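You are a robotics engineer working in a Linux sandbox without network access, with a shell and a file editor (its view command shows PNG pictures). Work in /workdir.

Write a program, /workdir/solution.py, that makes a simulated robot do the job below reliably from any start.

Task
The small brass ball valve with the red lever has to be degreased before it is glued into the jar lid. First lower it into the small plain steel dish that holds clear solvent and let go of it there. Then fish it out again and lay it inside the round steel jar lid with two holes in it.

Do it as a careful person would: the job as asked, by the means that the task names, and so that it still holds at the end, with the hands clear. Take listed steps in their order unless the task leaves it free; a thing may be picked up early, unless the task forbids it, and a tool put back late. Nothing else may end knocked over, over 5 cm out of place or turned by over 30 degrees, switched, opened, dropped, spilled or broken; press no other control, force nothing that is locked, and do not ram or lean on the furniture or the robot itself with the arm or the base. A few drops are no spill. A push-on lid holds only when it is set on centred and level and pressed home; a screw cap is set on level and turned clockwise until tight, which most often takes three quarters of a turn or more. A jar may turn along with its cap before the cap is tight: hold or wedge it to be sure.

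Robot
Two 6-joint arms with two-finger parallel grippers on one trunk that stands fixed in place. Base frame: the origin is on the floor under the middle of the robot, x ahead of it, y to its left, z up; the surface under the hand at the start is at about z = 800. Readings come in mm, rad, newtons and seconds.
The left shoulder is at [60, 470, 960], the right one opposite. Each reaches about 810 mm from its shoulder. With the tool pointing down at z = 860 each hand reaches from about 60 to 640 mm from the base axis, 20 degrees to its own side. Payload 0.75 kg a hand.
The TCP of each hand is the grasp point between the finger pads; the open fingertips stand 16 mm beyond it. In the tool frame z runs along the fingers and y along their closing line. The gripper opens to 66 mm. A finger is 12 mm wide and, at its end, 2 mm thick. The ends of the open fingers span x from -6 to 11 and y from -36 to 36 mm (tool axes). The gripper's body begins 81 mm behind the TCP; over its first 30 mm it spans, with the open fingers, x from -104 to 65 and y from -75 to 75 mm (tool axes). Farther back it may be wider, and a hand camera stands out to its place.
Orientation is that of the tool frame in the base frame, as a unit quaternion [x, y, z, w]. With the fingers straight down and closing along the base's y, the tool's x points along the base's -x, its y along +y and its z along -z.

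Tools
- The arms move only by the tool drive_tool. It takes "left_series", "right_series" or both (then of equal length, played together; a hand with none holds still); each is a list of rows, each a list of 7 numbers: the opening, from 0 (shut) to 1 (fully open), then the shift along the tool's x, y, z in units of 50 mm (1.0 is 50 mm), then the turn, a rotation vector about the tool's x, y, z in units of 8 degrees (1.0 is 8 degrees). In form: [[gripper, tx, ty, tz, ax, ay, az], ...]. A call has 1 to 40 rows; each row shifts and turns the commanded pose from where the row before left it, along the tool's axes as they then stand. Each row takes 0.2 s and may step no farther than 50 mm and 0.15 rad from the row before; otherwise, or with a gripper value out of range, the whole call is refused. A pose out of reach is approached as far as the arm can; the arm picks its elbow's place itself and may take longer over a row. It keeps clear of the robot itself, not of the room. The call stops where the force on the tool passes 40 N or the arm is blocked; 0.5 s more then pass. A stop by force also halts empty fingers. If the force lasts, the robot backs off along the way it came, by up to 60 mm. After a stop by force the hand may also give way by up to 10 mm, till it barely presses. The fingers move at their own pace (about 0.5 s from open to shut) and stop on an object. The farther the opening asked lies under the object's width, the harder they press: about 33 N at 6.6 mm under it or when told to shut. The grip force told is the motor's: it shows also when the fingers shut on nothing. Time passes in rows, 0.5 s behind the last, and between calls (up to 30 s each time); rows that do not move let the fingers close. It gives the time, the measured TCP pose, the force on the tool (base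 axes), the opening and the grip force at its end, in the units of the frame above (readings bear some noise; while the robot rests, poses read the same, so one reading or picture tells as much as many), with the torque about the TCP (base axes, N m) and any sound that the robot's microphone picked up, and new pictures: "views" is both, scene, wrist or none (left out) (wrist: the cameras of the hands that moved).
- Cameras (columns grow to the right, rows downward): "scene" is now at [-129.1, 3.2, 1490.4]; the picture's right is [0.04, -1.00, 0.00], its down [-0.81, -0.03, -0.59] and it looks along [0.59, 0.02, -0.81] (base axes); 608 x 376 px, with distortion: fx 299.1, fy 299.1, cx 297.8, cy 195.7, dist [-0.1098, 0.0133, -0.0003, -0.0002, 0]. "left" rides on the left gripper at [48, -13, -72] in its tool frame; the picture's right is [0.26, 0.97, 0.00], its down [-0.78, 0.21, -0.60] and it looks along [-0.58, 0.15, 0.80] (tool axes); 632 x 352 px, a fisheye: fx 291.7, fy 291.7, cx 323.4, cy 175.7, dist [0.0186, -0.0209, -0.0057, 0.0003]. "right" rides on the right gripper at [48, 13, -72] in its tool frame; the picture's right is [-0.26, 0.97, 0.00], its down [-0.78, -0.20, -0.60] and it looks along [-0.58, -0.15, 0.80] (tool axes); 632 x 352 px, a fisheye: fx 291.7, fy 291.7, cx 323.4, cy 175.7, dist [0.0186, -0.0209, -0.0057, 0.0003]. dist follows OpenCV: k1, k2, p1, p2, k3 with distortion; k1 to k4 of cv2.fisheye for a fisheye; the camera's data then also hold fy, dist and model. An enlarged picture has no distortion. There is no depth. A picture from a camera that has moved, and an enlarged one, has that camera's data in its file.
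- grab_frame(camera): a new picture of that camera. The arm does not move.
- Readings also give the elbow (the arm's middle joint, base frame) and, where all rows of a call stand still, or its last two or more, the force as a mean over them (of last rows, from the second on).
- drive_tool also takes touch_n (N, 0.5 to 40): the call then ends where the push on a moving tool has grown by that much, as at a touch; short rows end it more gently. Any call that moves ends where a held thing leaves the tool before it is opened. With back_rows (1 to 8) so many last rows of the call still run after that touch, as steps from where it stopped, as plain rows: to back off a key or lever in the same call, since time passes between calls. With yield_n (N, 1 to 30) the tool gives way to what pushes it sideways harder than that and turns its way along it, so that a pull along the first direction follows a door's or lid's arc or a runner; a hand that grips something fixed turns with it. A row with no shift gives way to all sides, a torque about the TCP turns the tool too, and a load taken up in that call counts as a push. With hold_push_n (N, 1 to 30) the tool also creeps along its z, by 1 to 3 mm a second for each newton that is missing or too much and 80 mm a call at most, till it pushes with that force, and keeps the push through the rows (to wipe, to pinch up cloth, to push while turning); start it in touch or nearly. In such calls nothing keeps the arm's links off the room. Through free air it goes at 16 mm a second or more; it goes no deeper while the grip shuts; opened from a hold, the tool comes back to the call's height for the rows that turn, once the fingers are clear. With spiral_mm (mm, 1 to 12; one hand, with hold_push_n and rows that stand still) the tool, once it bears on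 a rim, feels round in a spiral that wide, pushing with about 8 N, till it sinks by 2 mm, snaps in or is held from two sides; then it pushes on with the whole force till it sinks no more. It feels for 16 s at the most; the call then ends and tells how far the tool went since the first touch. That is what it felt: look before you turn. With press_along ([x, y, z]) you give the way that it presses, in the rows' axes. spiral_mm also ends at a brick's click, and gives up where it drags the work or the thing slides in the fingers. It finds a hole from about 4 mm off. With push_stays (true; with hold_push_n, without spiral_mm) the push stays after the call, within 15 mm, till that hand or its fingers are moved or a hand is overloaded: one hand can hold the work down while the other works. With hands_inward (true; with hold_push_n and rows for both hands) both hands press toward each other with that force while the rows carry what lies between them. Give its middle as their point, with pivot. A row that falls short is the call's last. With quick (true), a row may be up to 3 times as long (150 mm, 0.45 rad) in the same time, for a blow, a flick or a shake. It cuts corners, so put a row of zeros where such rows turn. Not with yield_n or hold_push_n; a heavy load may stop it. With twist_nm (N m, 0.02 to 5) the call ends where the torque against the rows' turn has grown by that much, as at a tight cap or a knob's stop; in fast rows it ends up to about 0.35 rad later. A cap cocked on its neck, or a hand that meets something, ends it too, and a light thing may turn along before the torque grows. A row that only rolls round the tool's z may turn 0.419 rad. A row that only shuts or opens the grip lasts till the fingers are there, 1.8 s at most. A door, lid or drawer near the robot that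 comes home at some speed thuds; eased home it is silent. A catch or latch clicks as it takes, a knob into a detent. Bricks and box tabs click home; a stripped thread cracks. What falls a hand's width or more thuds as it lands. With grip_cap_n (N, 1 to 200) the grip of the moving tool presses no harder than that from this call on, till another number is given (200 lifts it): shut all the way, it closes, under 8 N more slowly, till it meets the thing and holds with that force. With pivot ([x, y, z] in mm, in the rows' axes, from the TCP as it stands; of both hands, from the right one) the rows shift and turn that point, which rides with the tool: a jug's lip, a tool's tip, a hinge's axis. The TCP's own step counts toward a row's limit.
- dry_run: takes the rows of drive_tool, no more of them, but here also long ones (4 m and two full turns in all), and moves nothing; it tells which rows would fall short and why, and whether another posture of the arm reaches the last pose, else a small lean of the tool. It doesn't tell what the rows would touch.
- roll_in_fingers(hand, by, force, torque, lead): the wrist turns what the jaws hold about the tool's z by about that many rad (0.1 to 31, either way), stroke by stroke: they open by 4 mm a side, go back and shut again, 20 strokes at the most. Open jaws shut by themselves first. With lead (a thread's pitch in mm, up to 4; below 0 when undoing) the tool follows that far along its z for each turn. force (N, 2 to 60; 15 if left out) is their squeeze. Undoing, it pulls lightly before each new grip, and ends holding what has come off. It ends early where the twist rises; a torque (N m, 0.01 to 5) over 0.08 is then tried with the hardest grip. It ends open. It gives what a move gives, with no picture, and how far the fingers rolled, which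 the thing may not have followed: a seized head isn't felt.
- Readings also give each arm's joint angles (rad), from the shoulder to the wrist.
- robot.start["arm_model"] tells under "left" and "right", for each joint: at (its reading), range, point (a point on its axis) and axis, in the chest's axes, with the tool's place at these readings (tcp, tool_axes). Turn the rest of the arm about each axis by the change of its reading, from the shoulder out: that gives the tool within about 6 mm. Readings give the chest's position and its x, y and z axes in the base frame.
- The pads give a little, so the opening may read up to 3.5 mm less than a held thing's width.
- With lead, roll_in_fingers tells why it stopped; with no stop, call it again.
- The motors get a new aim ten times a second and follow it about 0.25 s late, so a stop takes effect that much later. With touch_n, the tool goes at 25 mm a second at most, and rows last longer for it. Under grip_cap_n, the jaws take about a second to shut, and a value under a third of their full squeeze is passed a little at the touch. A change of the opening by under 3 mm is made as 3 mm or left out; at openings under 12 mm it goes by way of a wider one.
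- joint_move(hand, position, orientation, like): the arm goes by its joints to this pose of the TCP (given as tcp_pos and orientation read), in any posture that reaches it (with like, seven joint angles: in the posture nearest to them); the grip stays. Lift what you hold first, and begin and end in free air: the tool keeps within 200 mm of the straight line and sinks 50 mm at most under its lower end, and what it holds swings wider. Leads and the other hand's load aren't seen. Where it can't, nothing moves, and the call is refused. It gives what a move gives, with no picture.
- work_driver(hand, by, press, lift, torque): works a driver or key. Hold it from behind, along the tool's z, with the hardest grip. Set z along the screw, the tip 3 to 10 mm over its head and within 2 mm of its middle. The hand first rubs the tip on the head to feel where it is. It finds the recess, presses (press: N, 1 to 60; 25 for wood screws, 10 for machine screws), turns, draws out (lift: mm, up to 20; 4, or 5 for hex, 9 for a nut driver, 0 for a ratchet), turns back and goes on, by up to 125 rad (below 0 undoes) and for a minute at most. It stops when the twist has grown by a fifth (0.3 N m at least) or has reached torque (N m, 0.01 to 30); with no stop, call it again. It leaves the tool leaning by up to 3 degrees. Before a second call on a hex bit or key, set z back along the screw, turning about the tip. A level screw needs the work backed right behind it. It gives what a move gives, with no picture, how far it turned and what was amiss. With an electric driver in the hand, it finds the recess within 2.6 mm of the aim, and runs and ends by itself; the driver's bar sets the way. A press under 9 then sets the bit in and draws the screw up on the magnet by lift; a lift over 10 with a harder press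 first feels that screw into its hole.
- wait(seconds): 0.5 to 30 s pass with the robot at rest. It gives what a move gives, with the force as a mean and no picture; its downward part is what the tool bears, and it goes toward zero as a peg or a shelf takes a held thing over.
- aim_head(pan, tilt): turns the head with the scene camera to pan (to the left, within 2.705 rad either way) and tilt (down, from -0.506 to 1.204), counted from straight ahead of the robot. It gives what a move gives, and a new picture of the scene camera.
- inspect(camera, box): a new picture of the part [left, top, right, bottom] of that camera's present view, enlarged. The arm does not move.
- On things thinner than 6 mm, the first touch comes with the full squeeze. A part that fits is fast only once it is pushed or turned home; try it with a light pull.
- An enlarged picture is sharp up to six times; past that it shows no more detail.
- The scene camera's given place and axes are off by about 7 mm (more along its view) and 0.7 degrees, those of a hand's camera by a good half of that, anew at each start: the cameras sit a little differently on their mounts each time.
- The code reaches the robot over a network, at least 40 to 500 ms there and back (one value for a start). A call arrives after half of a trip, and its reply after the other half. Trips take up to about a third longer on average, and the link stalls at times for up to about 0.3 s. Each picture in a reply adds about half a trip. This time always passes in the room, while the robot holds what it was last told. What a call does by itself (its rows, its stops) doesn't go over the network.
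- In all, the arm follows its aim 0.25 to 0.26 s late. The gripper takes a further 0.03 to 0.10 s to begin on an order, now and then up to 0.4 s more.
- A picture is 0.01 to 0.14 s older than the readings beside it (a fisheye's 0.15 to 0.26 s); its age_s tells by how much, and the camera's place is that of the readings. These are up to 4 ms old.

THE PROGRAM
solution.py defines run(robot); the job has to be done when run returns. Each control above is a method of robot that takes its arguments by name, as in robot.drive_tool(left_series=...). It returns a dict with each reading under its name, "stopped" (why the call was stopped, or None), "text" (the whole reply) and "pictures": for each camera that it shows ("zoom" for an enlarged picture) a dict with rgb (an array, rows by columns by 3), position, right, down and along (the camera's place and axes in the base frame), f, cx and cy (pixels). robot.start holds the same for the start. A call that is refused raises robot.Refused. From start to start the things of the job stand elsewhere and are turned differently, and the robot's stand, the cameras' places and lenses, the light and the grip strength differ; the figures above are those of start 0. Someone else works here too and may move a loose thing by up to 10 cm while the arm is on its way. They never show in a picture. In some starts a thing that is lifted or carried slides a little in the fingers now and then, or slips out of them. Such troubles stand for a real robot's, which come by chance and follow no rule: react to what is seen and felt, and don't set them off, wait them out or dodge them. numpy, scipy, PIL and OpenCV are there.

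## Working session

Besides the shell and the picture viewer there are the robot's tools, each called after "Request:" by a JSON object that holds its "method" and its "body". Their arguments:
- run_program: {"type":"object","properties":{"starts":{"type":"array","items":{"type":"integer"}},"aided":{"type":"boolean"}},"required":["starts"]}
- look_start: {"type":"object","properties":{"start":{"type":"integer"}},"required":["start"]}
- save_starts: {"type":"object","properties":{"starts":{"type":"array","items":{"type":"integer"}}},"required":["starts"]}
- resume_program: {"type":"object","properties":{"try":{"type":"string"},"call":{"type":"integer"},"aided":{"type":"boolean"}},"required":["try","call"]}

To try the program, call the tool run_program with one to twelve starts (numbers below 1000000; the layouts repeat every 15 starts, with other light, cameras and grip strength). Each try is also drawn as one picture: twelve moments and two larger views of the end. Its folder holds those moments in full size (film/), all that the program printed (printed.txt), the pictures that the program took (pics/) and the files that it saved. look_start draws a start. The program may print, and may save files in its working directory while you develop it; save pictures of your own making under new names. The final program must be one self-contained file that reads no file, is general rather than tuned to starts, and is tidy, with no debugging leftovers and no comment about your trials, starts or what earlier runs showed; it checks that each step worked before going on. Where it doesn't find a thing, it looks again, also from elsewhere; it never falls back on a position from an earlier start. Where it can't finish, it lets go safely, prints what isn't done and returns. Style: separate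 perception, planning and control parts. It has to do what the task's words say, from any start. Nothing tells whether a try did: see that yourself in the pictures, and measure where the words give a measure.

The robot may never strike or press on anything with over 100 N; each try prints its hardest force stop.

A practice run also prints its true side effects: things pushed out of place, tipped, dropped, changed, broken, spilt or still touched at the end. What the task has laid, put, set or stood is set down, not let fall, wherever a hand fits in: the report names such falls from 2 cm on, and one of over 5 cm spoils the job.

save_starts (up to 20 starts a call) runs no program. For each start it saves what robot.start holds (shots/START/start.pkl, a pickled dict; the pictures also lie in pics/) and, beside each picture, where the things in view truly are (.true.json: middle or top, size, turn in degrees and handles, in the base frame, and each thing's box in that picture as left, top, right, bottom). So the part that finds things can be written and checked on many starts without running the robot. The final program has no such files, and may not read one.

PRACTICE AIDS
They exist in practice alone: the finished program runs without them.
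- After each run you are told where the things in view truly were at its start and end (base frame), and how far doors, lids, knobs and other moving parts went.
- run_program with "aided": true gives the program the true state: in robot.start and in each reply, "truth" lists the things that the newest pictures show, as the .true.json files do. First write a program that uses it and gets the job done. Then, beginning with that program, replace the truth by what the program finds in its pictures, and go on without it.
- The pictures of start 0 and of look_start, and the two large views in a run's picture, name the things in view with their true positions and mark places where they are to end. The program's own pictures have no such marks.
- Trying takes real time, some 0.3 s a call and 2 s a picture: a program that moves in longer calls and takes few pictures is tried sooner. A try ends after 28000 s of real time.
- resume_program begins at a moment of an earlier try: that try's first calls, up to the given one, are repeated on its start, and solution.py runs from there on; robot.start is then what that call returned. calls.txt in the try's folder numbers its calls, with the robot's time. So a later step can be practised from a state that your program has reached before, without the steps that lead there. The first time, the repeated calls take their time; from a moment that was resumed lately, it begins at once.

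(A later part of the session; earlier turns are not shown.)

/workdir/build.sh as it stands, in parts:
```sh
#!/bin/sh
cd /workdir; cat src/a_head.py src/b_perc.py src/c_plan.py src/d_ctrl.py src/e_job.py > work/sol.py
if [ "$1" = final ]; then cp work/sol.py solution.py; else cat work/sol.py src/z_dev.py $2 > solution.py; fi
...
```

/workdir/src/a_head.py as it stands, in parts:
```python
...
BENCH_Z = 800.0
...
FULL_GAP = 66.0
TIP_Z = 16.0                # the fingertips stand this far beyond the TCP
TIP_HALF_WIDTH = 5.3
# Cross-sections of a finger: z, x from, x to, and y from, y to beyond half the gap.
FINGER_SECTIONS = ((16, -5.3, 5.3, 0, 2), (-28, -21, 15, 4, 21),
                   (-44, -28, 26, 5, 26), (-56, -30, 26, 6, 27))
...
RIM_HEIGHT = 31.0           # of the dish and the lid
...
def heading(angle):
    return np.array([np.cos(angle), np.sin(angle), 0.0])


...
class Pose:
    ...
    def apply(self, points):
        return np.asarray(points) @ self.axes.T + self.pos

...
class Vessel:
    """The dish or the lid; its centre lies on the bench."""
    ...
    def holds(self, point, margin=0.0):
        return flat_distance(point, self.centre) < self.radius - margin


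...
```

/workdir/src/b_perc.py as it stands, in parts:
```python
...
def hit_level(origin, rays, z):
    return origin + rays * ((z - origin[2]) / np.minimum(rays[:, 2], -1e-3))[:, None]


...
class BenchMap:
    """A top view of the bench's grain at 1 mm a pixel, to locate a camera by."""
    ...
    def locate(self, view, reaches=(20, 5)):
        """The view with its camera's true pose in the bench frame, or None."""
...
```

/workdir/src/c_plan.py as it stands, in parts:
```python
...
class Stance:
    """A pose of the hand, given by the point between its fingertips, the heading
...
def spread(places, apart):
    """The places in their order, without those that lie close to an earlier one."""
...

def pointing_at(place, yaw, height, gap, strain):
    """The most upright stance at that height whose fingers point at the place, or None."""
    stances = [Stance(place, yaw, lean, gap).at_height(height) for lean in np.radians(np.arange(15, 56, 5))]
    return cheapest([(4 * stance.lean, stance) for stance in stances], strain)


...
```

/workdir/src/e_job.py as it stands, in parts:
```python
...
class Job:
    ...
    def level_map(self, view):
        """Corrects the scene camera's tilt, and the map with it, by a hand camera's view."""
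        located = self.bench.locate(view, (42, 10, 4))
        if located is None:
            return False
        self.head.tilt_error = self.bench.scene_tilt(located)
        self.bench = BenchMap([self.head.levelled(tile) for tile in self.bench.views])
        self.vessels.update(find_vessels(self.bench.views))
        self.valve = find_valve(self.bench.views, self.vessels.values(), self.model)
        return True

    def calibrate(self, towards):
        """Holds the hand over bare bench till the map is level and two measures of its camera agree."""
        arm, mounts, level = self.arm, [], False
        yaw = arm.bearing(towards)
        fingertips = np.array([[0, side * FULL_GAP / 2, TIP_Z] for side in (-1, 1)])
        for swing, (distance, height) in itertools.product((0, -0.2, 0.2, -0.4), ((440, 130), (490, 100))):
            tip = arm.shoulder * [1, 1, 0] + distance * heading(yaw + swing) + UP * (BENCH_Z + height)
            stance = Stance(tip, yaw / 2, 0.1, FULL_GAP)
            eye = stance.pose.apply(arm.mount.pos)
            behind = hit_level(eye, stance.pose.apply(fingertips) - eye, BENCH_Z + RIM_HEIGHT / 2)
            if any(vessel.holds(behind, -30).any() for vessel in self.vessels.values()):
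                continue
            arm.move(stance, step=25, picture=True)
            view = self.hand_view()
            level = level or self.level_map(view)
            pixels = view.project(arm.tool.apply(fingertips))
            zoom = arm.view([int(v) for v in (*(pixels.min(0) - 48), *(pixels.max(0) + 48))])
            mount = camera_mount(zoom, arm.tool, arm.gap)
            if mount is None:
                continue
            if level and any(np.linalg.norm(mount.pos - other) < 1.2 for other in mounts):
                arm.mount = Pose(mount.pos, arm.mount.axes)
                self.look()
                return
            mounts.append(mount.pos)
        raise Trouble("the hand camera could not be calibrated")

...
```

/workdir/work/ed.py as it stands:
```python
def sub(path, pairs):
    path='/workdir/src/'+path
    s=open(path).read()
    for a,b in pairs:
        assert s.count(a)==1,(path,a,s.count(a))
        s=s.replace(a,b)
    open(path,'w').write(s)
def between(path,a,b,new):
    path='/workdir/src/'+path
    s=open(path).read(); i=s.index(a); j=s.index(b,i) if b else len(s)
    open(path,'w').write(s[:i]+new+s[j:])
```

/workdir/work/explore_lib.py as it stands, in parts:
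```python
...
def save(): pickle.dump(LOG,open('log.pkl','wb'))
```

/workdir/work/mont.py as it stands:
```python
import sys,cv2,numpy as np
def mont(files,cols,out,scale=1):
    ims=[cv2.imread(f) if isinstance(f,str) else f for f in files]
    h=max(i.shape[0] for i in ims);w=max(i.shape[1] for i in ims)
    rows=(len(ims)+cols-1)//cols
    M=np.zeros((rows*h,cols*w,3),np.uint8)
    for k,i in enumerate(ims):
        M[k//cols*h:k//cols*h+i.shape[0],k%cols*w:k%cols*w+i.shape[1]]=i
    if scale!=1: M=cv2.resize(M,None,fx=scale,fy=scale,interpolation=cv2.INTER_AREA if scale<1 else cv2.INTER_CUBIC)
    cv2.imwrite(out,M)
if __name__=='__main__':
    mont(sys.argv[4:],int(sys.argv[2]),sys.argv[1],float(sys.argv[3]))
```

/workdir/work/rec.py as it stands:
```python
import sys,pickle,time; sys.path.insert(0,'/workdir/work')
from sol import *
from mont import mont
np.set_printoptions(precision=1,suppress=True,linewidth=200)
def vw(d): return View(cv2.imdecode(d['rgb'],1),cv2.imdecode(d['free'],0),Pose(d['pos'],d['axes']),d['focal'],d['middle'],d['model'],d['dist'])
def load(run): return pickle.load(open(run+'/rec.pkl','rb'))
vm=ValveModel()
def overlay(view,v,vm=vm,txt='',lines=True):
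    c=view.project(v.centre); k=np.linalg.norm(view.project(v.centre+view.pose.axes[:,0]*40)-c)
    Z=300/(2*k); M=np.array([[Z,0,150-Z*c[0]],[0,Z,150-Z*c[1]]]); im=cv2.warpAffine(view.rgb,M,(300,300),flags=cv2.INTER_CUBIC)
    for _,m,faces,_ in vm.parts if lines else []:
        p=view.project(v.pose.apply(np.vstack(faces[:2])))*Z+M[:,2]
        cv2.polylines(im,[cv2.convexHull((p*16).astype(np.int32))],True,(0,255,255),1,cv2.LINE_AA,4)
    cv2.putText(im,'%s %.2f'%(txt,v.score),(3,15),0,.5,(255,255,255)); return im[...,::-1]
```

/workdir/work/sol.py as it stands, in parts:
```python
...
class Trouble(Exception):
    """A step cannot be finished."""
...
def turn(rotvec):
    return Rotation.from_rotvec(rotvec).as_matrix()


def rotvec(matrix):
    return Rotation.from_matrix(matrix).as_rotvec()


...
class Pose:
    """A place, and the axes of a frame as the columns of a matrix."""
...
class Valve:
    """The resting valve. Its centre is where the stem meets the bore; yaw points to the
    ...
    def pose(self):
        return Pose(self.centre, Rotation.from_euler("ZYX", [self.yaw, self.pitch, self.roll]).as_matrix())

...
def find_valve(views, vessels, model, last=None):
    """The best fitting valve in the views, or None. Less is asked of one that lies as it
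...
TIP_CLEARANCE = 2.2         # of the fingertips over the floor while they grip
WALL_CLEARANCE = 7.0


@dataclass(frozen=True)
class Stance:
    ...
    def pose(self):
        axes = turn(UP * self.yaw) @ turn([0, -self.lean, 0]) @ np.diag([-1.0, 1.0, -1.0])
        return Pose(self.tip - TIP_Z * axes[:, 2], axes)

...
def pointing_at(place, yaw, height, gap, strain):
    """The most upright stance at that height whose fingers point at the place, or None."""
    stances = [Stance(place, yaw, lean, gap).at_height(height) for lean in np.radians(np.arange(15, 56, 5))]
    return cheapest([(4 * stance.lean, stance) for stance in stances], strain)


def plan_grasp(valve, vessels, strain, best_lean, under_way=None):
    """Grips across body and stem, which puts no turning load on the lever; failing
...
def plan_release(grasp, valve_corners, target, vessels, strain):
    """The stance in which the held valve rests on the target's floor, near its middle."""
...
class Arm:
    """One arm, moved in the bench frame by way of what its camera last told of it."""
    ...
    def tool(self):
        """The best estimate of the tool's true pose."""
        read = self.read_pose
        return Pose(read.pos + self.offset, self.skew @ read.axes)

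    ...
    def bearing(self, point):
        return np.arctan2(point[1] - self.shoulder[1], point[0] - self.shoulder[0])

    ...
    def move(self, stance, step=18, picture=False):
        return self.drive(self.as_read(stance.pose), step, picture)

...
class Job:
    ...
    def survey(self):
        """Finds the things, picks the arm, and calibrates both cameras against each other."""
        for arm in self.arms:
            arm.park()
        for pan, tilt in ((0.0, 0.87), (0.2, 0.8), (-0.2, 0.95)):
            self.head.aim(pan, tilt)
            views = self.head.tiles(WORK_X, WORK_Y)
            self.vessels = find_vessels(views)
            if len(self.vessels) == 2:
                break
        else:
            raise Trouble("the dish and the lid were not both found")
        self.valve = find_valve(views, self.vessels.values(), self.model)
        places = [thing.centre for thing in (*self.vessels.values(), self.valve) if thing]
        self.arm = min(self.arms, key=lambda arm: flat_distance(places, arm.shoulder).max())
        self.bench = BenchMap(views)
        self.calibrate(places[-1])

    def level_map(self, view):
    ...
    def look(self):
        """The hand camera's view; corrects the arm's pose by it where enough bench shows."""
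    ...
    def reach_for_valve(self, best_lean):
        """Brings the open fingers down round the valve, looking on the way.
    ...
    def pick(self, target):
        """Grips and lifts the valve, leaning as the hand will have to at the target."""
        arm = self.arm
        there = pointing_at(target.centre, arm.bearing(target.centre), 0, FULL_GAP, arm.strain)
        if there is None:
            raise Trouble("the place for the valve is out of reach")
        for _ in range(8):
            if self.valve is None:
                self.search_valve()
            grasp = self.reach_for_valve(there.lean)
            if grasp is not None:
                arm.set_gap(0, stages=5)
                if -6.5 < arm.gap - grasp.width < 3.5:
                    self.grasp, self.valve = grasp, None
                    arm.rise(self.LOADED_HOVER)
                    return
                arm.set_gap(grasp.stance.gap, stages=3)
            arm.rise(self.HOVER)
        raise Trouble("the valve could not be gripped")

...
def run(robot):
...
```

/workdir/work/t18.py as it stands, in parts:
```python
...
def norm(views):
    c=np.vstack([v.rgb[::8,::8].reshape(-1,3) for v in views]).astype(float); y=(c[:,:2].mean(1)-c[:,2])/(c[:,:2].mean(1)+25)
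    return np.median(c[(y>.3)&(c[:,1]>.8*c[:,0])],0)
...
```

View /workdir/runs/026_start150/film.png

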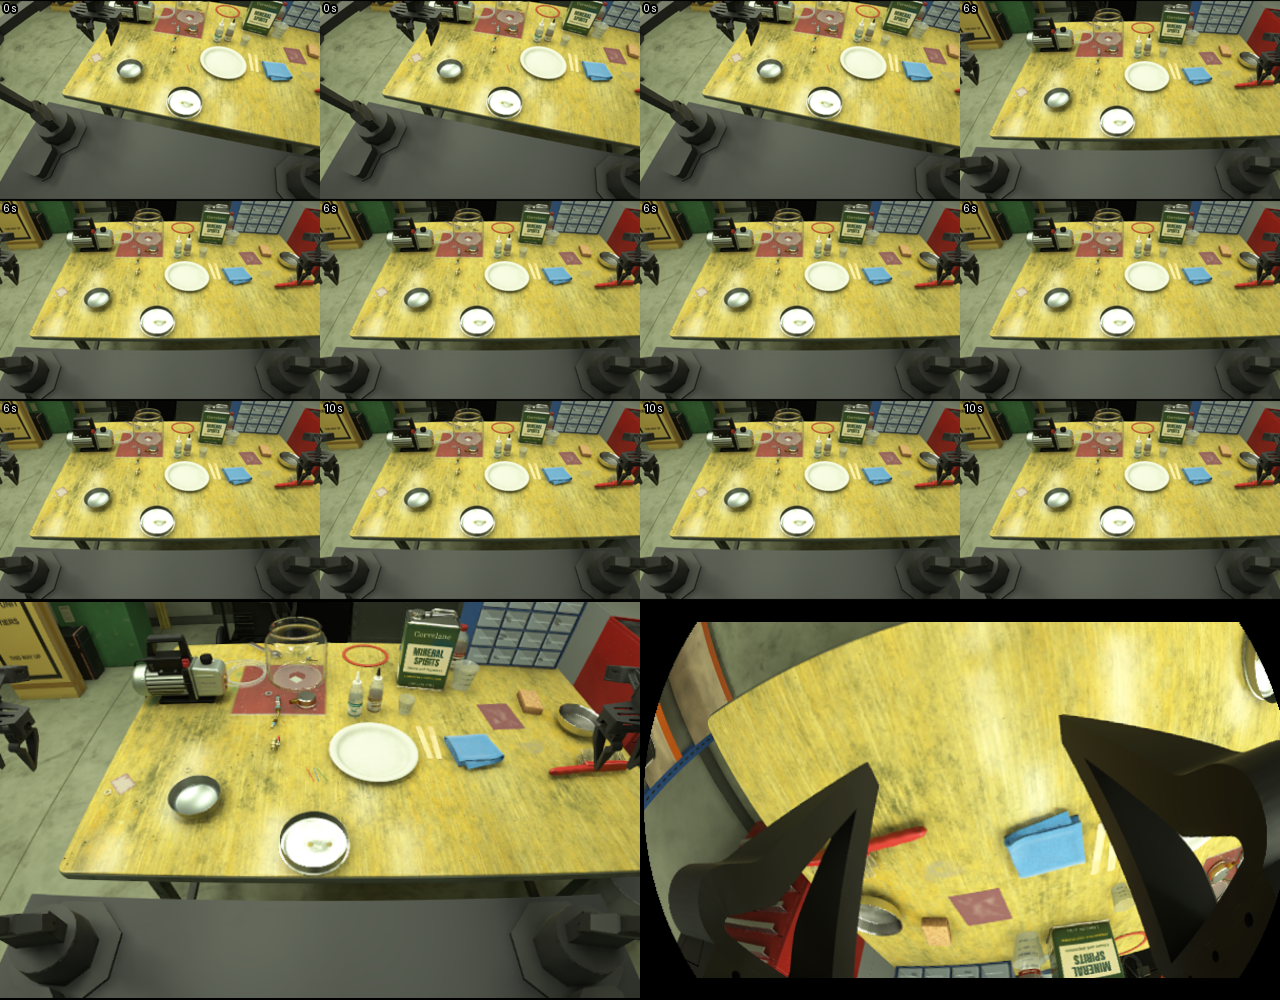

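```bash
cd /workdir && cat > work/t20.py <<'EOF'
import sys,glob; sys.path.insert(0,'work')
from rec import *
from multiprocessing import Pool
def g(run):
    R=load(run); vr=[r for r in R if r['kind']=='valve']
    tiles=[vw(d) for d in vr[1]['views']]; look=[r for r in R if r['kind']=='look'][0]; v=vw(look['views'][0])
    rng=np.random.default_rng(len(run)+int(run.split('start')[1])); s=run[5:]+'\n'
    for k in range(10):
        d=rng.normal(size=3); d*=np.radians(rng.uniform(.8,1.8))/np.linalg.norm(d); sh=rng.normal(size=3)*7
        bench=BenchMap([replace(t,pose=Pose(t.pose.pos+sh,turn(d)@t.pose.axes)) for t in tiles])
        e=rng.normal(size=3); e*=np.radians(rng.uniform(4,9))/np.linalg.norm(e); tcp=look['tool'][0]
        w=replace(v,pose=Pose(tcp+turn(e)@(v.pose.pos-tcp)+rng.normal(size=3)*6,turn(e)@v.pose.axes))
        res=[]
        for reaches in ((42,10,4),(66,10,4),(66,20,5)):
            t=time.time(); l=bench.locate(w,reaches)
            res.append('%s %.1fs'%('  - ' if l is None else '%4.1f'%np.degrees(np.linalg.norm(rotvec(l.pose.axes@v.pose.axes.T))),time.time()-t))
        s+='   scene %s wrist %s: %s\n'%(np.degrees(d),np.degrees(e),' | '.join(res))
    return s
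with Pool(2) as p:
    for s in p.imap(g,sys.argv[1:]): print(s,end='',flush=True)
EOF
time python3 work/t20.py runs/026_start141 runs/026_start140 runs/026_start174 runs/026_start108; for r in runs/026_* runs/020_* runs/013_*; do grep -m1 correct $r/dev.txt | cut -c12-58; done
```

```text
026_start141
   scene [ 1.2  0.2 -0.7] wrist [-3.1  0.7 -5.8]:  1.7 0.7s |  1.7 0.8s |  1.7 0.7s
   scene [-0.   0.9 -1.2] wrist [-5.   4.1 -0.7]:  1.6 0.7s |  1.6 0.8s |  1.6 0.7s
   scene [1.1 1.1 0.3] wrist [ 2.   5.3 -3.8]:  1.4 0.7s |  1.4 0.8s |  1.4 0.7s
   scene [-0.1 -1.  -0.5] wrist [1.8 6.  1.6]:   -  0.3s |  0.9 0.8s |  0.9 0.7s
   scene [-1.1  0.2 -1.4] wrist [ 6.  -5.6  1.8]:   -  0.2s |  0.8 0.8s |  0.8 0.7s
   scene [ 1.  -0.4  0.3] wrist [-2.5 -6.2 -1.4]:  0.5 0.7s |  0.5 0.8s |  0.5 0.7s
   scene [-0.8  0.9  0.4] wrist [-2.   5.7  1.2]:  0.9 0.7s |  0.9 0.8s |  0.9 0.7s
   scene [-0.8  0.1  0.6] wrist [-4.3  0.5 -3. ]:  1.1 0.7s |  1.1 0.8s |  1.1 0.7s
   scene [ 0.5  0.5 -0.9] wrist [-4.  -1.7  2.6]:  1.5 0.7s |  1.5 0.9s |  1.4 0.7s
   scene [ 1.  -0.6  1.3] wrist [ 4.9  0.2 -5.4]:  1.0 0.7s |  1.0 0.8s |  1.0 0.7s
026_start140
   scene [ 0.2 -1.  -0.2] wrist [1.7 3.8 2.8]:  0.8 0.6s |  0.8 0.7s |  0.8 0.6s
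   scene [-1.1 -0.6 -0.9] wrist [-0.7  3.3 -2.5]:  1.0 0.7s |  1.0 0.7s |  1.0 0.7s
   scene [-0.5  1.3  0.3] wrist [0.8 0.7 3.9]:   -  0.2s |  1.3 0.8s |  1.2 0.7s
   scene [-0.7 -0.5  0. ] wrist [ 1.5 -1.6 -4. ]:  0.8 0.7s |  0.8 0.7s |  0.8 0.7s
   scene [ 0.8 -0.9  0.9] wrist [-2.2 -6.   1.8]:  1.6 0.6s |  1.6 0.7s |  1.5 0.7s
   scene [-0.6 -0.1 -1.2] wrist [-0.8  8.  -0.3]:  1.0 0.7s |  1.0 0.8s |  1.0 0.7s
   scene [ 0.3 -0.7  0.7] wrist [-3.8 -0.4 -7.1]:  1.2 0.6s |  1.2 0.7s |  1.2 0.6s
   scene [ 0.3 -1.   1.4] wrist [0.3 4.1 0.7]:  2.0 0.7s |  2.0 0.7s |  2.0 0.7s
   scene [0.5 0.2 1.3] wrist [-3.8 -4.1  5.8]:  1.1 0.7s |  1.1 0.8s |  1.1 0.7s
   scene [-0.5  1.1  0.3] wrist [ 5.6 -1.2 -4.3]:  1.1 0.7s |  1.1 0.8s |  1.0 0.6s
026_start174
   scene [ 0.7 -0.4  0.9] wrist [1.3 0.6 6.7]:  0.6 0.7s |  0.6 0.9s |  0.6 0.8s
   scene [-0.8 -0.4 -0.2] wrist [ 0.5  1.6 -8.2]:  0.6 0.7s |  0.6 0.8s |  0.6 0.7s
   scene [0.9 0.  0.1] wrist [-5.7  1.7  4.6]:  0.6 0.7s |  0.6 0.9s |  0.6 0.7s
   scene [ 0.1 -1.  -1.2] wrist [-0.8 -8.7  2.1]:  1.4 0.7s |  1.4 0.8s |  1.4 0.7s
   scene [-0.6 -0.2 -0.5] wrist [ 1.1 -4.6 -0.1]:  0.4 0.7s |  0.4 0.8s |  0.4 0.7s
   scene [-1.3  0.1  0.5] wrist [ 1.4  2.9 -5.8]:  1.3 0.7s |  1.3 0.9s |  1.3 0.7s
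   scene [ 1.7  0.1 -0.6] wrist [ 3.3  3.9 -0.1]:  1.7 0.7s |  1.7 0.9s |  1.7 0.7s
   scene [ 0.4  1.1 -1.1] wrist [-5.9  0.8 -3.5]:  1.6 0.8s |  1.6 0.9s |  1.6 0.8s
   scene [-0.1 -0.5 -1.5] wrist [-8.1  0.4 -3.2]:  1.5 0.7s |  1.5 0.9s |  1.5 0.8s
   scene [-0.4  0.5  1.3] wrist [-5.4  0.1 -2.5]:  1.5 0.7s |  1.5 0.9s |  1.5 0.7s
026_start108
   scene [-0.7 -0.7 -0.1] wrist [-4.9 -3.5 -3.8]:  0.9 0.7s |  0.9 0.8s |  0.9 0.7s
   scene [-0.4  0.6 -0.3] wrist [ 4.5 -1.4 -3.9]:  0.4 0.7s |  0.4 0.8s |  0.4 0.7s
   scene [-1.3  0.9 -0.2] wrist [ 6.8 -5.8  0.5]:   -  0.2s |  0.9 0.8s |  0.9 0.7s
   scene [-0.8 -0.1  0.4] wrist [ 8.5 -1.  -2.4]:  1.0 0.7s |  1.0 0.8s |  1.0 0.7s
   scene [-0.2  0.9  0.1] wrist [ 2.3 -4.5  1.2]:  0.7 0.7s |  0.7 0.8s |  0.7 0.7s
   scene [-0.4 -1.1 -0.6] wrist [-0.5  7.7 -1. ]:  1.1 0.7s |  1.1 0.9s |  1.1 0.7s
   scene [ 0.6  0.4 -0.5] wrist [-0.6 -0.3 -4.9]:  1.0 0.7s |  1.0 0.8s |  1.0 0.8s
   scene [ 1.  -0.5  0.2] wrist [-0.  -6.3 -4.2]:  0.6 0.7s |  0.6 0.8s |  0.6 0.7s
   scene [-0.2  0.9  0.3] wrist [ 1.3  1.3 -3.9]:  0.7 0.7s |  0.7 0.9s |  0.7 0.7s
   scene [ 0.5  0.8 -0.9] wrist [-6.3 -3.2 -3. ]:  1.5 0.7s |  1.5 0.8s |  1.5 0.7s
 [-1.6 -3.5  0.5] [ 0.1  0.5 -2.1] tip [455.4 1
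 [-5.8  4.6  0.6] [-2.4  2.5  5.6] tip [468.4 2
 [-6.9  7.7 -3.3] [-0.6  1.6 -0.5] tip [518.6 3
 [-6.8 12.4 -1. ] [-1.9  2.9  2.8] tip [519.5 3
 [-4.2  2.6  0.9] [-2.   2.   2.8] tip [515.5 3
 [-8.  12.7  0. ] [ 3.  -0.7 -1.2] tip [453.5 2
 [ 2.  -1.9 -2.9] [ 4.5 -2.2 -3.5] tip [468.1 1
 [-10.2  -3.   -2.6] [ 1.9 -2.8 -1.2] tip [478.
 [ 4.1 -3.2 -0. ] [ 1.6 -0.4  0.1] tip [484.5 2
 [-0.5 -2.5 -3.5] [-2.1  2.6  2. ] tip [524.4 3
 [-0.3 -7.5 -1.5] [ 0.5 -1.6  0.4] tip [492.  2
 [  3.8 -10.9  -4.3] [ 0.4 -1.9 -0.2] tip [408.
 [-10.6  -2.4  -3.5] [1.9 2.2 1.1] tip [463.2 3
 [0.5 5.2 0.2] [-0.2  1.2 -0.9] tip [485.  233.
 [-5.6 -8.  -0.2] [-0.7 -0.1 -2.9] tip [451.1 1
 [-4.7  4.2 -0.5] [-0.6  1.7  0.8] tip [479.9 3
 [-1.1 -6.9 -0.9] [ 2.  -2.9 -1.2] tip [492.3 2
 [-6.2  2.1 -2.7] [ 1.9 -1.9 -6. ] tip [425.2 1
 [-3.9 10.1 -0.5] [-0.   0.3  2.1] tip [456.5 1
 [-11.3  -6.1  -5.8] [-0.6  1.7  1.4] tip [473.
 [-11.2  -4.7  -4.5] [ 4.6 -2.4 -3.3] tip [456.
 [-13.    4.6  -3. ] [-0.3 -0.3  1.4] tip [482.
 [-2.  -4.8 -2.5] [-2.1  2.2  3.3] tip [516.5 2
 [  2.4 -14.8  -4. ] [2.6 2.1 0.2] tip [524.7 2
 [ 0.1 -6.1 -1. ] [ 0.1  1.5 -1.6] tip [481.7 2
 [ 9.1 -6.2 -2.2] [-1.  -0.1 -3.3] tip [473.  2
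 [-5.2 -5.5 -1.8] [ 2.2 -2.9 -1.6] tip [487.8 2
 [-3.  -1.7 -0.1] [ 2.5 -1.4 -6.3] tip [521.3 3
 [-10.3  -5.2  -1.5] [-0.7  0.4  2.4] tip [446.
 [-5.8 -0.7 -3.9] [ 0.7 -1.2  0.8] tip [478.5 3
 [-6.4  1.4  3. ] [-2.2  2.8  5.6] tip [409.7 1
 [12.9 -3.4 -0.8] [ 1.6  0.3 -0.1] tip [485.8 3
 [-4.9 -1.2 -0. ] [-1.9  3.2  2.2] tip [516.9 3
 [ 0.3 13.   0.8] [-2.3  2.6  3.5] tip [520.5 3
real	1m8.037s
user	2m10.083s
sys	0m3.152s
```

```bash
cd /workdir && cat > work/e6.py <<'EOF'
import sys; sys.path.insert(0,'/workdir/work')
from ed import *
sub('e_job.py',[('located = self.bench.locate(view, (42, 10, 4))\n        if located is None:\n            return False','located = self.bench.locate(view, (66, 20, 5))\n        if located is None:\n            return False')])
between('e_job.py','        yaw = arm.bearing(towards)','            arm.move(stance, step=25','''        for stance in calibration_stances(arm.shoulder, arm.bearing(towards), arm.mount, self.vessels.values()):
''')
sub('e_job.py',[('arm.tool.apply(fingertips)','arm.tool.apply(OPEN_TIPS)')])
sub('a_head.py',[('''TIP_HALF_WIDTH = 5.3
''','''TIP_HALF_WIDTH = 5.3
OPEN_TIPS = np.array([[0, side * FULL_GAP / 2, TIP_Z] for side in (-1, 1)])
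''')])
sub('c_plan.py',[('''def pointing_at(''','''def calibration_stances(shoulder, bearing, mount, vessels):
    """Stances near a bearing from the shoulder, best first, in which the hand's camera
    sees no vessel behind the fingertips."""
    def stance_at(tip):
        return Stance(tip, bearing / 2, 0.1, FULL_GAP)

    def is_clear(tip):
        pose = stance_at(tip).pose
        eye = pose.apply(mount.pos)
        behind = hit_level(eye, pose.apply(OPEN_TIPS) - eye, BENCH_Z + RIM_HEIGHT / 2)
        return not any(vessel.holds(behind, -30).any() for vessel in vessels)

    options = sorted(itertools.product(np.linspace(-0.6, 0.4, 21), range(340, 521, 20)),
                     key=lambda option: np.hypot(400 * option[0], option[1] - 460))
    over_shoulder = np.array([shoulder[0], shoulder[1], BENCH_Z + 110])
    tips = [over_shoulder + distance * heading(bearing + swing) for swing, distance in options]
    return [stance_at(tip) for tip in spread(filter(is_clear, tips), 35)[:8]]


def pointing_at(''')])
EOF
python3 work/e6.py && ./build.sh && sed -n '/def calibrate/,/def hand_view/p' src/e_job.py && cat > work/t21.py <<'EOF'
import sys,glob; sys.path.insert(0,'work')
from rec import *
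seen=set()
for run in sorted(glob.glob('runs/02[06]*')+glob.glob('runs/013_*')):
    n=int(run.split('start')[1])%15
    R=[r for r in load(run) if r['kind']=='valve']
    if n in seen or not R: continue
    seen.add(n); r=R[0]; sh=np.array([60,470,960.]); c=r['res'][0]
    st=calibration_stances(sh,np.arctan2(c[1]-470,c[0]-60),Pose(np.array([48,-13,-72.]),np.eye(3)),[Vessel(*x) for x in r['vessels']])
    print(n,' '.join('%d,%d'%tuple(s.tip[:2]) for s in st))
EOF
python3 work/t21.py
```

```text
    def calibrate(self, towards):
        """Holds the hand over bare bench till the map is level and two measures of its camera agree."""
        arm, mounts, level = self.arm, [], False
        for stance in calibration_stances(arm.shoulder, arm.bearing(towards), arm.mount, self.vessels.values()):
            arm.move(stance, step=25, picture=True)
            view = self.hand_view()
            level = level or self.level_map(view)
            pixels = view.project(arm.tool.apply(OPEN_TIPS))
            zoom = arm.view([int(v) for v in (*(pixels.min(0) - 48), *(pixels.max(0) + 48))])
            mount = camera_mount(zoom, arm.tool, arm.gap)
            if mount is None:
                continue
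            if level and any(np.linalg.norm(mount.pos - other) < 1.2 for other in mounts):
                arm.mount = Pose(mount.pos, arm.mount.axes)
                self.look()
                return
            mounts.append(mount.pos)
        raise Trouble("the hand camera could not be calibrated")

    def hand_view(self):
6 482,241 456,279 504,199 502,284 475,156 420,297 528,245 473,320
11 486,250 479,198 488,301 522,232 450,157 450,316 525,286 413,330
12 474,228 496,270 509,208 480,164 533,254 514,315 448,124 552,302
13 422,186 465,213 453,161 471,264 499,192 421,124 507,246 489,306
14 469,260 446,220 433,278 504,241 488,301 479,198 450,316 525,287
0 491,260 485,207 527,242 510,304 457,166 548,290 410,142 524,350
1 434,202 466,179 459,241 420,153 413,243 493,221 450,126 434,279
2 465,253 442,213 500,234 485,294 475,191 448,309 522,279 414,176
3 451,227 425,190 485,206 473,268 456,165 509,250 491,310 424,127
4 453,231 427,193 487,210 475,271 459,169 511,254 492,314 530,300
5 487,251 461,289 510,210 506,294 482,166 534,256 477,330 432,324
8 457,237 478,278 503,239 478,196 524,284 495,321 449,155 540,332
9 443,216 416,179 410,238 477,194 467,256 385,204 447,154 431,274
10 470,261 447,221 505,243 488,303 480,199 526,288 503,347 436,171
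7 438,209 410,172 405,231 471,186 462,248 380,198 441,146 427,267
```

```bash
cd /workdir && cat > work/t22.py <<'EOF'
import sys,glob,re; sys.path.insert(0,'work')
import numpy as np, collections
np.set_printoptions(precision=0,suppress=True,linewidth=200)
D=collections.defaultdict(list)
for run in sorted(glob.glob('runs/01[0-3]_*')+glob.glob('runs/02*')):
    try: L=open(run+'/dev.txt').read().split('== set_down')[0].split('\n')
    except OSError: continue
    ves=[l for l in L if 'vessels' in l and 'lid' in l and 'dish' in l]; fv=[l for l in L if 'find_valve' in l and 'None' not in l]
    if len(ves)<2 or len(fv)<4: continue
    g=lambda l,k:np.array(re.search(r"'%s': \(array\(\[(.*?)\]"%k,l).group(1).split(','),float)
    v=lambda l:np.array(re.search(r'\[(.*?)\]',l).group(1).split(),float)[:2]
    D[int(run.split('start')[1])%15].append((run[5:],np.r_[g(ves[1],'dish'),g(ves[1],'lid'),v(fv[1]),v(fv[-1])]))
n=0
for k in sorted(D):
    A=np.array([a for _,a in D[k]]); m=np.median(A,0); n+=len(A)
    rel=A-np.tile(A[:,:2],4); rel-=np.median(rel,0)
    print(k,len(A),m[:6],'max dev abs %.0f rel %.0f, valve survey->grip %.1f'%(np.abs(A-m).max(),np.abs(rel).max(),np.abs(A[:,4:6]-A[:,6:]).max()))
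print(n)
np.save('work/layouts.npy',np.array([np.median([a for _,a in D[k]],0)[:6] for k in sorted(D)]))
EOF
python3 work/t22.py; cat > work/t23.py <<'EOF'
import sys,glob; sys.path.insert(0,'work')
from rec import *
class R: start=pickle.load(open('shots/100/start.pkl','rb'))
arm=Arm(R,'left'); right=Arm(R,'right'); rng=np.random.default_rng(0)
for k,a in enumerate(np.load('work/layouts.npy')):
    P=lambda xy,z=800:np.array([*xy,z]); bad=[0,0,0]; N=16
    for i in range(N):
        d=heading(i*2*np.pi/N)[:2]*100
        dish=Vessel(P(a[:2]),65,803); lid=Vessel(P(a[2:4]),75,801.5)
        bad[0]+=plan_grasp(Valve(P(a[4:6]+d,808.5),0.,.1),[dish,lid],arm.strain,.4) is None
        th=pointing_at(lid.centre,arm.bearing(lid.centre),0,66,arm.strain)
        g=plan_grasp(Valve(P(a[:2],811.5),-.1,.1),[dish,lid],arm.strain,th.lean)
        l2=replace(lid,centre=P(a[2:4]+d))
        try: plan_release(g,vm.corners,l2,[dish,l2],arm.strain)
        except Trouble: bad[1]+=1
        bad[2]+=pointing_at(l2.centre,arm.bearing(l2.centre),0,66,arm.strain) is None
    print(k,a,'of 16 moves by 100 mm unreachable: valve %d, lid (release) %d, lid (pointing) %d'%tuple(bad),flush=True)
EOF
time python3 work/t23.py
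```

```text
0 3 [462. 306. 328.   2. 674. 119.] max dev abs 9 rel 4, valve survey->grip 0.9
1 3 [ 371.   98.  316. -164.  621.   66.] max dev abs 15 rel 3, valve survey->grip 0.9
2 4 [411. 217. 321. -50. 626. 170.] max dev abs 9 rel 6, valve survey->grip 0.9
3 3 [396. 203. 297. -66. 622. 123.] max dev abs 6 rel 4, valve survey->grip 0.8
4 3 [ 409.  219.  350. -137.  630.  115.] max dev abs 8 rel 8, valve survey->grip 0.6
5 4 [443. 149. 348. -48. 673. 119.] max dev abs 14 rel 3, valve survey->grip 0.7
6 3 [ 425.  133.  284. -104.  624.  120.] max dev abs 10 rel 4, valve survey->grip 0.6
7 2 [ 325.  151.  330. -185.  624.   82.] max dev abs 3 rel 1, valve survey->grip 1.0
8 3 [ 423.  234.  306. -102.  612.  174.] max dev abs 11 rel 7, valve survey->grip 0.8
9 3 [335. 251. 337. -31. 624. 120.] max dev abs 16 rel 7, valve survey->grip 0.7
10 2 [416. 262. 298.  61. 619. 180.] max dev abs 6 rel 2, valve survey->grip 0.6
11 2 [417. 162. 342. -46. 667. 109.] max dev abs 7 rel 3, valve survey->grip 0.6
12 3 [456. 274. 393. -74. 676. 123.] max dev abs 13 rel 5, valve survey->grip 1.1
13 3 [389. 197. 299. -19. 626.  66.] max dev abs 9 rel 2, valve survey->grip 1.1
14 4 [393. 337. 293. -98. 617. 171.] max dev abs 8 rel 4, valve survey->grip 0.7
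45
0 [461.6 305.7 328.    2.  673.5 119.4] of 16 moves by 100 mm unreachable: valve 4, lid (release) 0, lid (pointing) 0
1 [ 371.3   98.2  315.9 -164.2  621.    66.3] of 16 moves by 100 mm unreachable: valve 3, lid (release) 0, lid (pointing) 3
2 [410.6 216.8 320.9 -50.2 626.2 170.2] of 16 moves by 100 mm unreachable: valve 0, lid (release) 0, lid (pointing) 0
3 [395.9 203.4 296.9 -65.5 622.1 122.6] of 16 moves by 100 mm unreachable: valve 0, lid (release) 0, lid (pointing) 0
4 [ 408.9  218.9  350.2 -136.6  630.4  115.2] of 16 moves by 100 mm unreachable: valve 0, lid (release) 0, lid (pointing) 0
5 [443.2 148.6 347.9 -48.2 673.  118.5] of 16 moves by 100 mm unreachable: valve 4, lid (release) 0, lid (pointing) 0
6 [ 424.8  133.2  283.5 -103.5  623.8  120.2] of 16 moves by 100 mm unreachable: valve 0, lid (release) 0, lid (pointing) 0
7 [ 325.2  151.1  329.6 -185.3  623.6   82.1] of 16 moves by 100 mm unreachable: valve 2, lid (release) 0, lid (pointing) 5
8 [ 422.7  234.5  306.4 -101.9  612.4  173.6] of 16 moves by 100 mm unreachable: valve 0, lid (release) 0, lid (pointing) 0
9 [334.9 251.1 337.2 -30.8 624.1 119.7] of 16 moves by 100 mm unreachable: valve 0, lid (release) 0, lid (pointing) 0
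10 [416.3 261.7 298.   61.  619.  180.4] of 16 moves by 100 mm unreachable: valve 0, lid (release) 0, lid (pointing) 0
11 [417.3 161.7 342.1 -45.6 667.2 109.2] of 16 moves by 100 mm unreachable: valve 4, lid (release) 0, lid (pointing) 0
12 [455.5 274.1 392.8 -74.2 676.3 123.3] of 16 moves by 100 mm unreachable: valve 4, lid (release) 0, lid (pointing) 0
13 [389.4 197.4 298.7 -19.3 626.3  65.9] of 16 moves by 100 mm unreachable: valve 4, lid (release) 0, lid (pointing) 0
14 [393.  337.1 293.4 -98.4 617.  171.4] of 16 moves by 100 mm unreachable: valve 0, lid (release) 0, lid (pointing) 0
real	0m40.069s
user	0m39.115s
sys	0m0.095s
```

```bash
cd /workdir && cat > work/e7.py <<'EOF'
import sys; sys.path.insert(0,'/workdir/work')
from ed import *
sub('e_job.py',[('''            if len(self.vessels) == 2:
                break
        else:
            raise Trouble("the dish and the lid were not both found")
        self.valve = find_valve(views, self.vessels.values(), self.model)
''','''            self.valve = find_valve(views, self.vessels.values(), self.model)
            if len(self.vessels) == 2 and self.valve is not None:
                break
        if len(self.vessels) < 2:
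            raise Trouble("the dish and the lid were not both found")
'''),
('''        if there is None:
            raise Trouble("the place for the valve is out of reach")
        for _ in range(8):''','''        for _ in range(8):'''),
('self.reach_for_valve(there.lean)','self.reach_for_valve(there.lean if there else GREATEST_LEAN)'),
])
sub('c_plan.py',[('''WALL_CLEARANCE = 7.0
''','''WALL_CLEARANCE = 7.0
GREATEST_LEAN = np.radians(55)
'''),
('for lean in np.radians(np.arange(15, 56, 5))]','for lean in np.linspace(0.26, GREATEST_LEAN, 9)]')])
EOF
python3 work/e7.py && ./build.sh && awk 'length>116{print FILENAME":"FNR": "length}' src/[a-e]*.py; python3 -m pyflakes work/sol.py 2>&1 | head; python3 - <<'EOF'
import ast,re
s=open('/workdir/work/sol.py').read(); t=ast.parse(s)
names=[n.name for n in ast.walk(t) if isinstance(n,(ast.FunctionDef,ast.ClassDef))]+[x.id for n in ast.walk(t) if isinstance(n,ast.Assign) for tg in n.targets for x in ast.walk(tg) if isinstance(x,ast.Name) and x.id.isupper()]
print('used once:',[n for n in set(names) if len(re.findall(r'\b'+n+r'\b',s))<2]); print(len(s.split('\n')),'lines')
EOF
grep -n "#" work/sol.py | grep -v "^.*# ---" | cut -c1-150
```

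```text
src/b_perc.py:434: 119
src/d_ctrl.py:57: 119
src/d_ctrl.py:182: 117
src/e_job.py:221: 119
python3.13: No module named pyflakes
used once: ['run']
1309 lines
25:TIP_Z = 16.0                # the fingertips stand this far beyond the TCP
28:# Cross-sections of a finger: z, x from, x to, and y from, y to beyond half the gap.
33:VALVE_ENDS = (-17.7, 22.0)  # along the bore, from the stem
34:STEM_LENGTH = 18.2          # from the bore's axis to the top of the nut
35:RIM_HEIGHT = 31.0           # of the dish and the lid
36:FLOORS = {"dish": 3.0, "lid": 1.5}      # their floors' heights over the bench
483:    SCALE = 1.6             # pixels a mm
484:    HALF = 58               # half the drawing's width in pixels
485:    WIDE = 130              # half the width of the picture's part that it is laid on
642:TIP_CLEARANCE = 2.2         # of the fingertips over the floor while they grip
983:    TILE = np.array([0.40, 0.25])   # in focal lengths
1015:    # Heights of the fingertips over the bench.
1016:    CARRY = 76              # asked for between places; the hand may sag to HOVER
1017:    HOVER = 48              # clear of the rims
1018:    LOADED_HOVER = 53       # with the valve clear of them, too
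1019:    NEAR = 21               # for a second look on the way down
1020:    MOVED_AT_MOST = 125     # how far a vessel is looked for round its last place
1035:    # looking
1158:    # handling
```

Request:
{"method": "run_program", "body": {"starts": [150,170,146,199,145,169,187,120,115,192,134,177]}}

```text
start 150: the program ran to its end; ended at 138 s after 75 calls; force stops 0; side effects: none; picture: runs/027_start150/film.png
truly, at the start (base frame, mm): 
truly, at the end (base frame, mm): 
truly, parts that move: red valve lever turns from 90 (shut) to 0 (open) degrees: 23.9 at the start, 23.9 to 23.9 on the way, 23.9 at the end
Done: the valve has been in the solvent and lies in the lid.

start 170: the program ran to its end; ended at 177 s after 85 calls; force stops 0; side effects: none; picture: runs/027_start170/film.png
truly, at the start (base frame, mm): 
truly, at the end (base frame, mm): brass ball valve middle [346.0, -40.0, 810.0], turned -95.0 degrees; steel solvent dish middle [445.0, 153.0, 816.0], turned 178.0 degrees; steel jar lid middle [350.0, -45.0, 815.0], turned -38.0 degrees; brass lock nut middle [496.0, 560.0, 803.0], turned -50.0 degrees; sandpaper scrap middle [529.0, 528.0, 801.0], its own corners [[487.0, 525.0, 800.0], [521.0, 487.0, 805.0], [570.0, 531.0, 802.0], [535.0, 570.0, 802.0]], 100% lying open
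truly, parts that move: red valve lever turns from 90 (shut) to 0 (open) degrees: 24 at the start, 24 to 24.1 on the way, 24.1 at the end
Done: the valve has been in the solvent and lies in the lid.

start 146: the program ran to its end; ended at 148 s after 75 calls; force stops 0; side effects: none; picture: runs/027_start146/film.png
truly, at the start (base frame, mm): 
truly, at the end (base frame, mm): 
truly, parts that move: red valve lever turns from 90 (shut) to 0 (open) degrees: 24 at the start, 23.9 to 24 on the way, 23.9 at the end
Done: the valve has been in the solvent and lies in the lid.

start 199: the program ran to its end; ended at 142 s after 74 calls; force stops 0; side effects: none; picture: runs/027_start199/film.png
truly, at the start (base frame, mm): 
truly, at the end (base frame, mm): 
truly, parts that move: red valve lever turns from 90 (shut) to 0 (open) degrees: 24 at the start, 24 to 24 on the way, 24 at the end
Done: the valve has been in the solvent and lies in the lid.

start 145: the program ran to its end; ended at 131 s after 74 calls; force stops 0; side effects: none; picture: runs/027_start145/film.png
truly, at the start (base frame, mm): 
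truly, at the end (base frame, mm): 
Done: the valve has been in the solvent and lies in the lid.

start 169: the program ran to its end; ended at 157 s after 76 calls; force stops 0; side effects: none; picture: runs/027_start169/film.png
truly, at the start (base frame, mm): 
truly, at the end (base frame, mm): 
truly, parts that move: red valve lever turns from 90 (shut) to 0 (open) degrees: 24.1 at the start, 24.1 to 24.1 on the way, 24.1 at the end
Done: the valve has been in the solvent and lies in the lid.

start 187: the program ran to its end; ended at 166 s after 75 calls; force stops 0; side effects: none; picture: runs/027_start187/film.png
truly, at the start (base frame, mm): 
truly, at the end (base frame, mm): 
truly, parts that move: red valve lever turns from 90 (shut) to 0 (open) degrees: 23.9 at the start, 23.9 to 23.9 on the way, 23.9 at the end
Done: the valve has been in the solvent and lies in the lid.

start 120: the program ran to its end; ended at 145 s after 73 calls; force stops 0; side effects: none; picture: runs/027_start120/film.png
truly, at the start (base frame, mm): 
truly, at the end (base frame, mm): 
truly, parts that move: red valve lever turns from 90 (shut) to 0 (open) degrees: 23.9 at the start, 23.9 to 23.9 on the way, 23.9 at the end
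Done: the valve has been in the solvent and lies in the lid.

start 115: the program ran to its end; ended at 146 s after 76 calls; force stops 0; side effects: none; picture: runs/027_start115/film.png
truly, at the start (base frame, mm): 
truly, at the end (base frame, mm): 
Done: the valve has been in the solvent and lies in the lid.

start 192: the program ran to its end; ended at 129 s after 74 calls; force stops 0; side effects: none; picture: runs/027_start192/film.png
truly, at the start (base frame, mm): 
truly, at the end (base frame, mm): 
truly, parts that move: red valve lever turns from 90 (shut) to 0 (open) degrees: 23.8 at the start, 23.8 to 23.8 on the way, 23.8 at the end
Done: the valve has been in the solvent and lies in the lid.

start 134: the program ran to its end; ended at 133 s after 76 calls; force stops 0; side effects: none; picture: runs/027_start134/film.png
truly, at the start (base frame, mm): 
truly, at the end (base frame, mm): brass ball valve middle [293.0, -94.0, 810.0], turned -131.0 degrees; steel solvent dish middle [399.0, 340.0, 816.0], turned 122.0 degrees; steel jar lid middle [298.0, -98.0, 815.0], turned -136.0 degrees; brass lock nut middle [446.0, 610.0, 803.0], turned -50.0 degrees; sandpaper scrap middle [479.0, 578.0, 801.0], its own corners [[437.0, 575.0, 800.0], [471.0, 537.0, 805.0], [520.0, 581.0, 802.0], [485.0, 620.0, 802.0]], 100% lying open; blue shop towel middle [605.0, -411.0, 811.0], its own corners [[544.0, -352.0, 803.0], [540.0, -363.0, 808.0], [524.0, -373.0, 810.0], [544.0, -352.0, 818.0]], 29% lying open; hand brush middle [547.0, -743.0, 818.0], turned -86.0 degrees
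truly, parts that move: red valve lever turns from 90 (shut) to 0 (open) degrees: 24 at the start, 24 to 24 on the way, 24 at the end
Done: the valve has been in the solvent and lies in the lid.

start 177: the program ran to its end; ended at 127 s after 79 calls; force stops 0; side effects: none; picture: runs/027_start177/film.png
truly, at the start (base frame, mm): 
truly, at the end (base frame, mm): 
truly, parts that move: red valve lever turns from 90 (shut) to 0 (open) degrees: 23.9 at the start, 23.9 to 23.9 on the way, 23.9 at the end
Done: the valve has been in the solvent and lies in the lid.
```

```bash
cd /workdir && python3 work/summ.py runs/027_* | cut -c1-150; grep -h "pitch [^0]" runs/02[0-7]_*/dev.txt | cut -c1-120; grep -v "  #" runs/027_start170/dev.txt | grep -v "correct\|refind" | cut -c1-130
```

```text
027_start115 | survey pick >dish pick >lid Svalve withdraw | mountNone 0 of 2 minscore 0.53 Vnone 0 Rnone 0 locfail 1 Fmax 33 stops 0 moved None ('0',
027_start120 | survey pick >dish pick >lid Svalve withdraw | mountNone 0 of 2 minscore 0.49 Vnone 0 Rnone 0 locfail 0 Fmax 28 stops 0 moved None ('-8'
027_start134 | survey pick >dish pick >lid Svalve withdraw | mountNone 0 of 2 minscore 0.56 Vnone 0 Rnone 0 locfail 1 Fmax 31 stops 0 moved None ('2',
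027_start145 | survey pick >dish pick >lid Svalve withdraw | mountNone 0 of 2 minscore 0.53 Vnone 0 Rnone 0 locfail 0 Fmax 32 stops 0 moved None ('0',
027_start146 | survey pick >dish pick >lid Svalve withdraw | mountNone 0 of 2 minscore 0.55 Vnone 0 Rnone 0 locfail 2 Fmax 35 stops 0 moved None ('-8'
027_start150 | survey pick >dish pick >lid Svalve withdraw | mountNone 0 of 2 minscore 0.55 Vnone 0 Rnone 0 locfail 0 Fmax 28 stops 0 moved None ('-8'
027_start169 | survey pick >dish pick >lid Svalve withdraw | mountNone 0 of 2 minscore 0.57 Vnone 0 Rnone 0 locfail 1 Fmax 32 stops 0 moved None ('0',
027_start170 | survey pick >dish pick >lid Svalve withdraw | mountNone 1 of 3 minscore 0.56 Vnone 0 Rnone 0 locfail 1 Fmax 32 stops 0 moved None ('-8'
027_start177 | survey pick >dish pick >lid Svalve withdraw | mountNone 1 of 3 minscore 0.53 Vnone 0 Rnone 0 locfail 0 Fmax 31 stops 0 moved None ('-8'
027_start187 | survey pick >dish pick >lid Svalve withdraw | mountNone 0 of 2 minscore 0.53 Vnone 0 Rnone 0 locfail 2 Fmax 33 stops 0 moved None ('-8'
027_start192 | survey pick >dish pick >lid Svalve withdraw | mountNone 0 of 2 minscore 0.57 Vnone 0 Rnone 0 locfail 0 Fmax 33 stops 0 moved None ('-8'
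027_start199 | survey pick >dish pick >lid Svalve withdraw | mountNone 0 of 2 minscore 0.59 Vnone 0 Rnone 0 locfail 1 Fmax 34 stops 0 moved None ('0',
== survey
    vessels {'dish': (array([436.4, 161. ]), 66.0), 'lid': (array([339.5, -37.3]), 76.0)}
    find_valve 12 [664.9 130.9 808.5] yaw 0 roll 6 pitch 0 score 0.65
    vessels {'dish': (array([435.9, 156.8]), 65.9), 'lid': (array([340.1, -41.4]), 76.1)}
    find_valve 12 [664.6 126.7 808.5] yaw 0 roll 6 pitch 0 score 0.65
    mount [ 39.2 -12.  -73.4]
    mount None
    mount [ 38.9 -12.1 -73.5]
== pick
    plan_grasp [668.2 121.3 805.9] yaw -8 lean 45 gap 47.0 w 27.0
    find_valve 1 [664.5 126.7 808.5] yaw 0 roll 6 pitch 0 score 0.60
    plan_grasp [668.  121.4 805.8] yaw -8 lean 43 gap 47.0 w 27.0
    find_valve 1 [664.3 126.6 808.5] yaw 0 roll 3 pitch 0 score 0.60
    plan_grasp [667.7 121.3 805.8] yaw -8 lean 43 gap 46.9 w 26.9
    find_valve 1 [664.7 126.3 808.5] yaw 0 roll 3 pitch 0 score 0.56
== set_down dish
    plan_release [434.8 157.8 810.9] yaw -8 lean 37 gap 42.9
    plan_release [435.6 157.5 810.9] yaw -8 lean 37 gap 42.9
    plan_release [438.6 157.4 810.9] yaw -8 lean 37 gap 42.9
    find_valve 1 [437.5 159.9 811.5] yaw -8 roll 2 pitch 0 score 0.68
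== pick
    plan_grasp [439.2 154.7 806.6] yaw -8 lean 15 gap 46.9 w 26.9
    find_valve 1 [437.1 159.8 811.5] yaw -6 roll 5 pitch 0 score 0.68
    plan_grasp [438.8 154.6 806.6] yaw -6 lean 15 gap 47.0 w 27.0
    find_valve 1 [436.7 159.7 811.5] yaw -4 roll 8 pitch 0 score 0.64
    plan_grasp [438.7 154.5 806.6] yaw -4 lean 15 gap 47.1 w 27.1
    LOCATE FAILED
    LOCATE FAILED
    find_valve 1 [437.3 159.6 811.5] yaw -4 roll 10 pitch 0 score 0.61
== set_down lid
    plan_release [337.9 -40.4 805.6] yaw -4 lean 15 gap 43.1
    plan_release [337.1 -40.6 805.6] yaw -4 lean 15 gap 43.1
    plan_release [337.9 -40.  805.6] yaw -4 lean 15 gap 43.1
    find_valve 1 [334.7 -34.1 810. ] yaw -3 roll 4 pitch 0 score 0.63
== search_valve
    find_valve 12 [333.7 -33.9 810. ] yaw -5 roll 4 pitch 0 score 0.67
== withdraw
```

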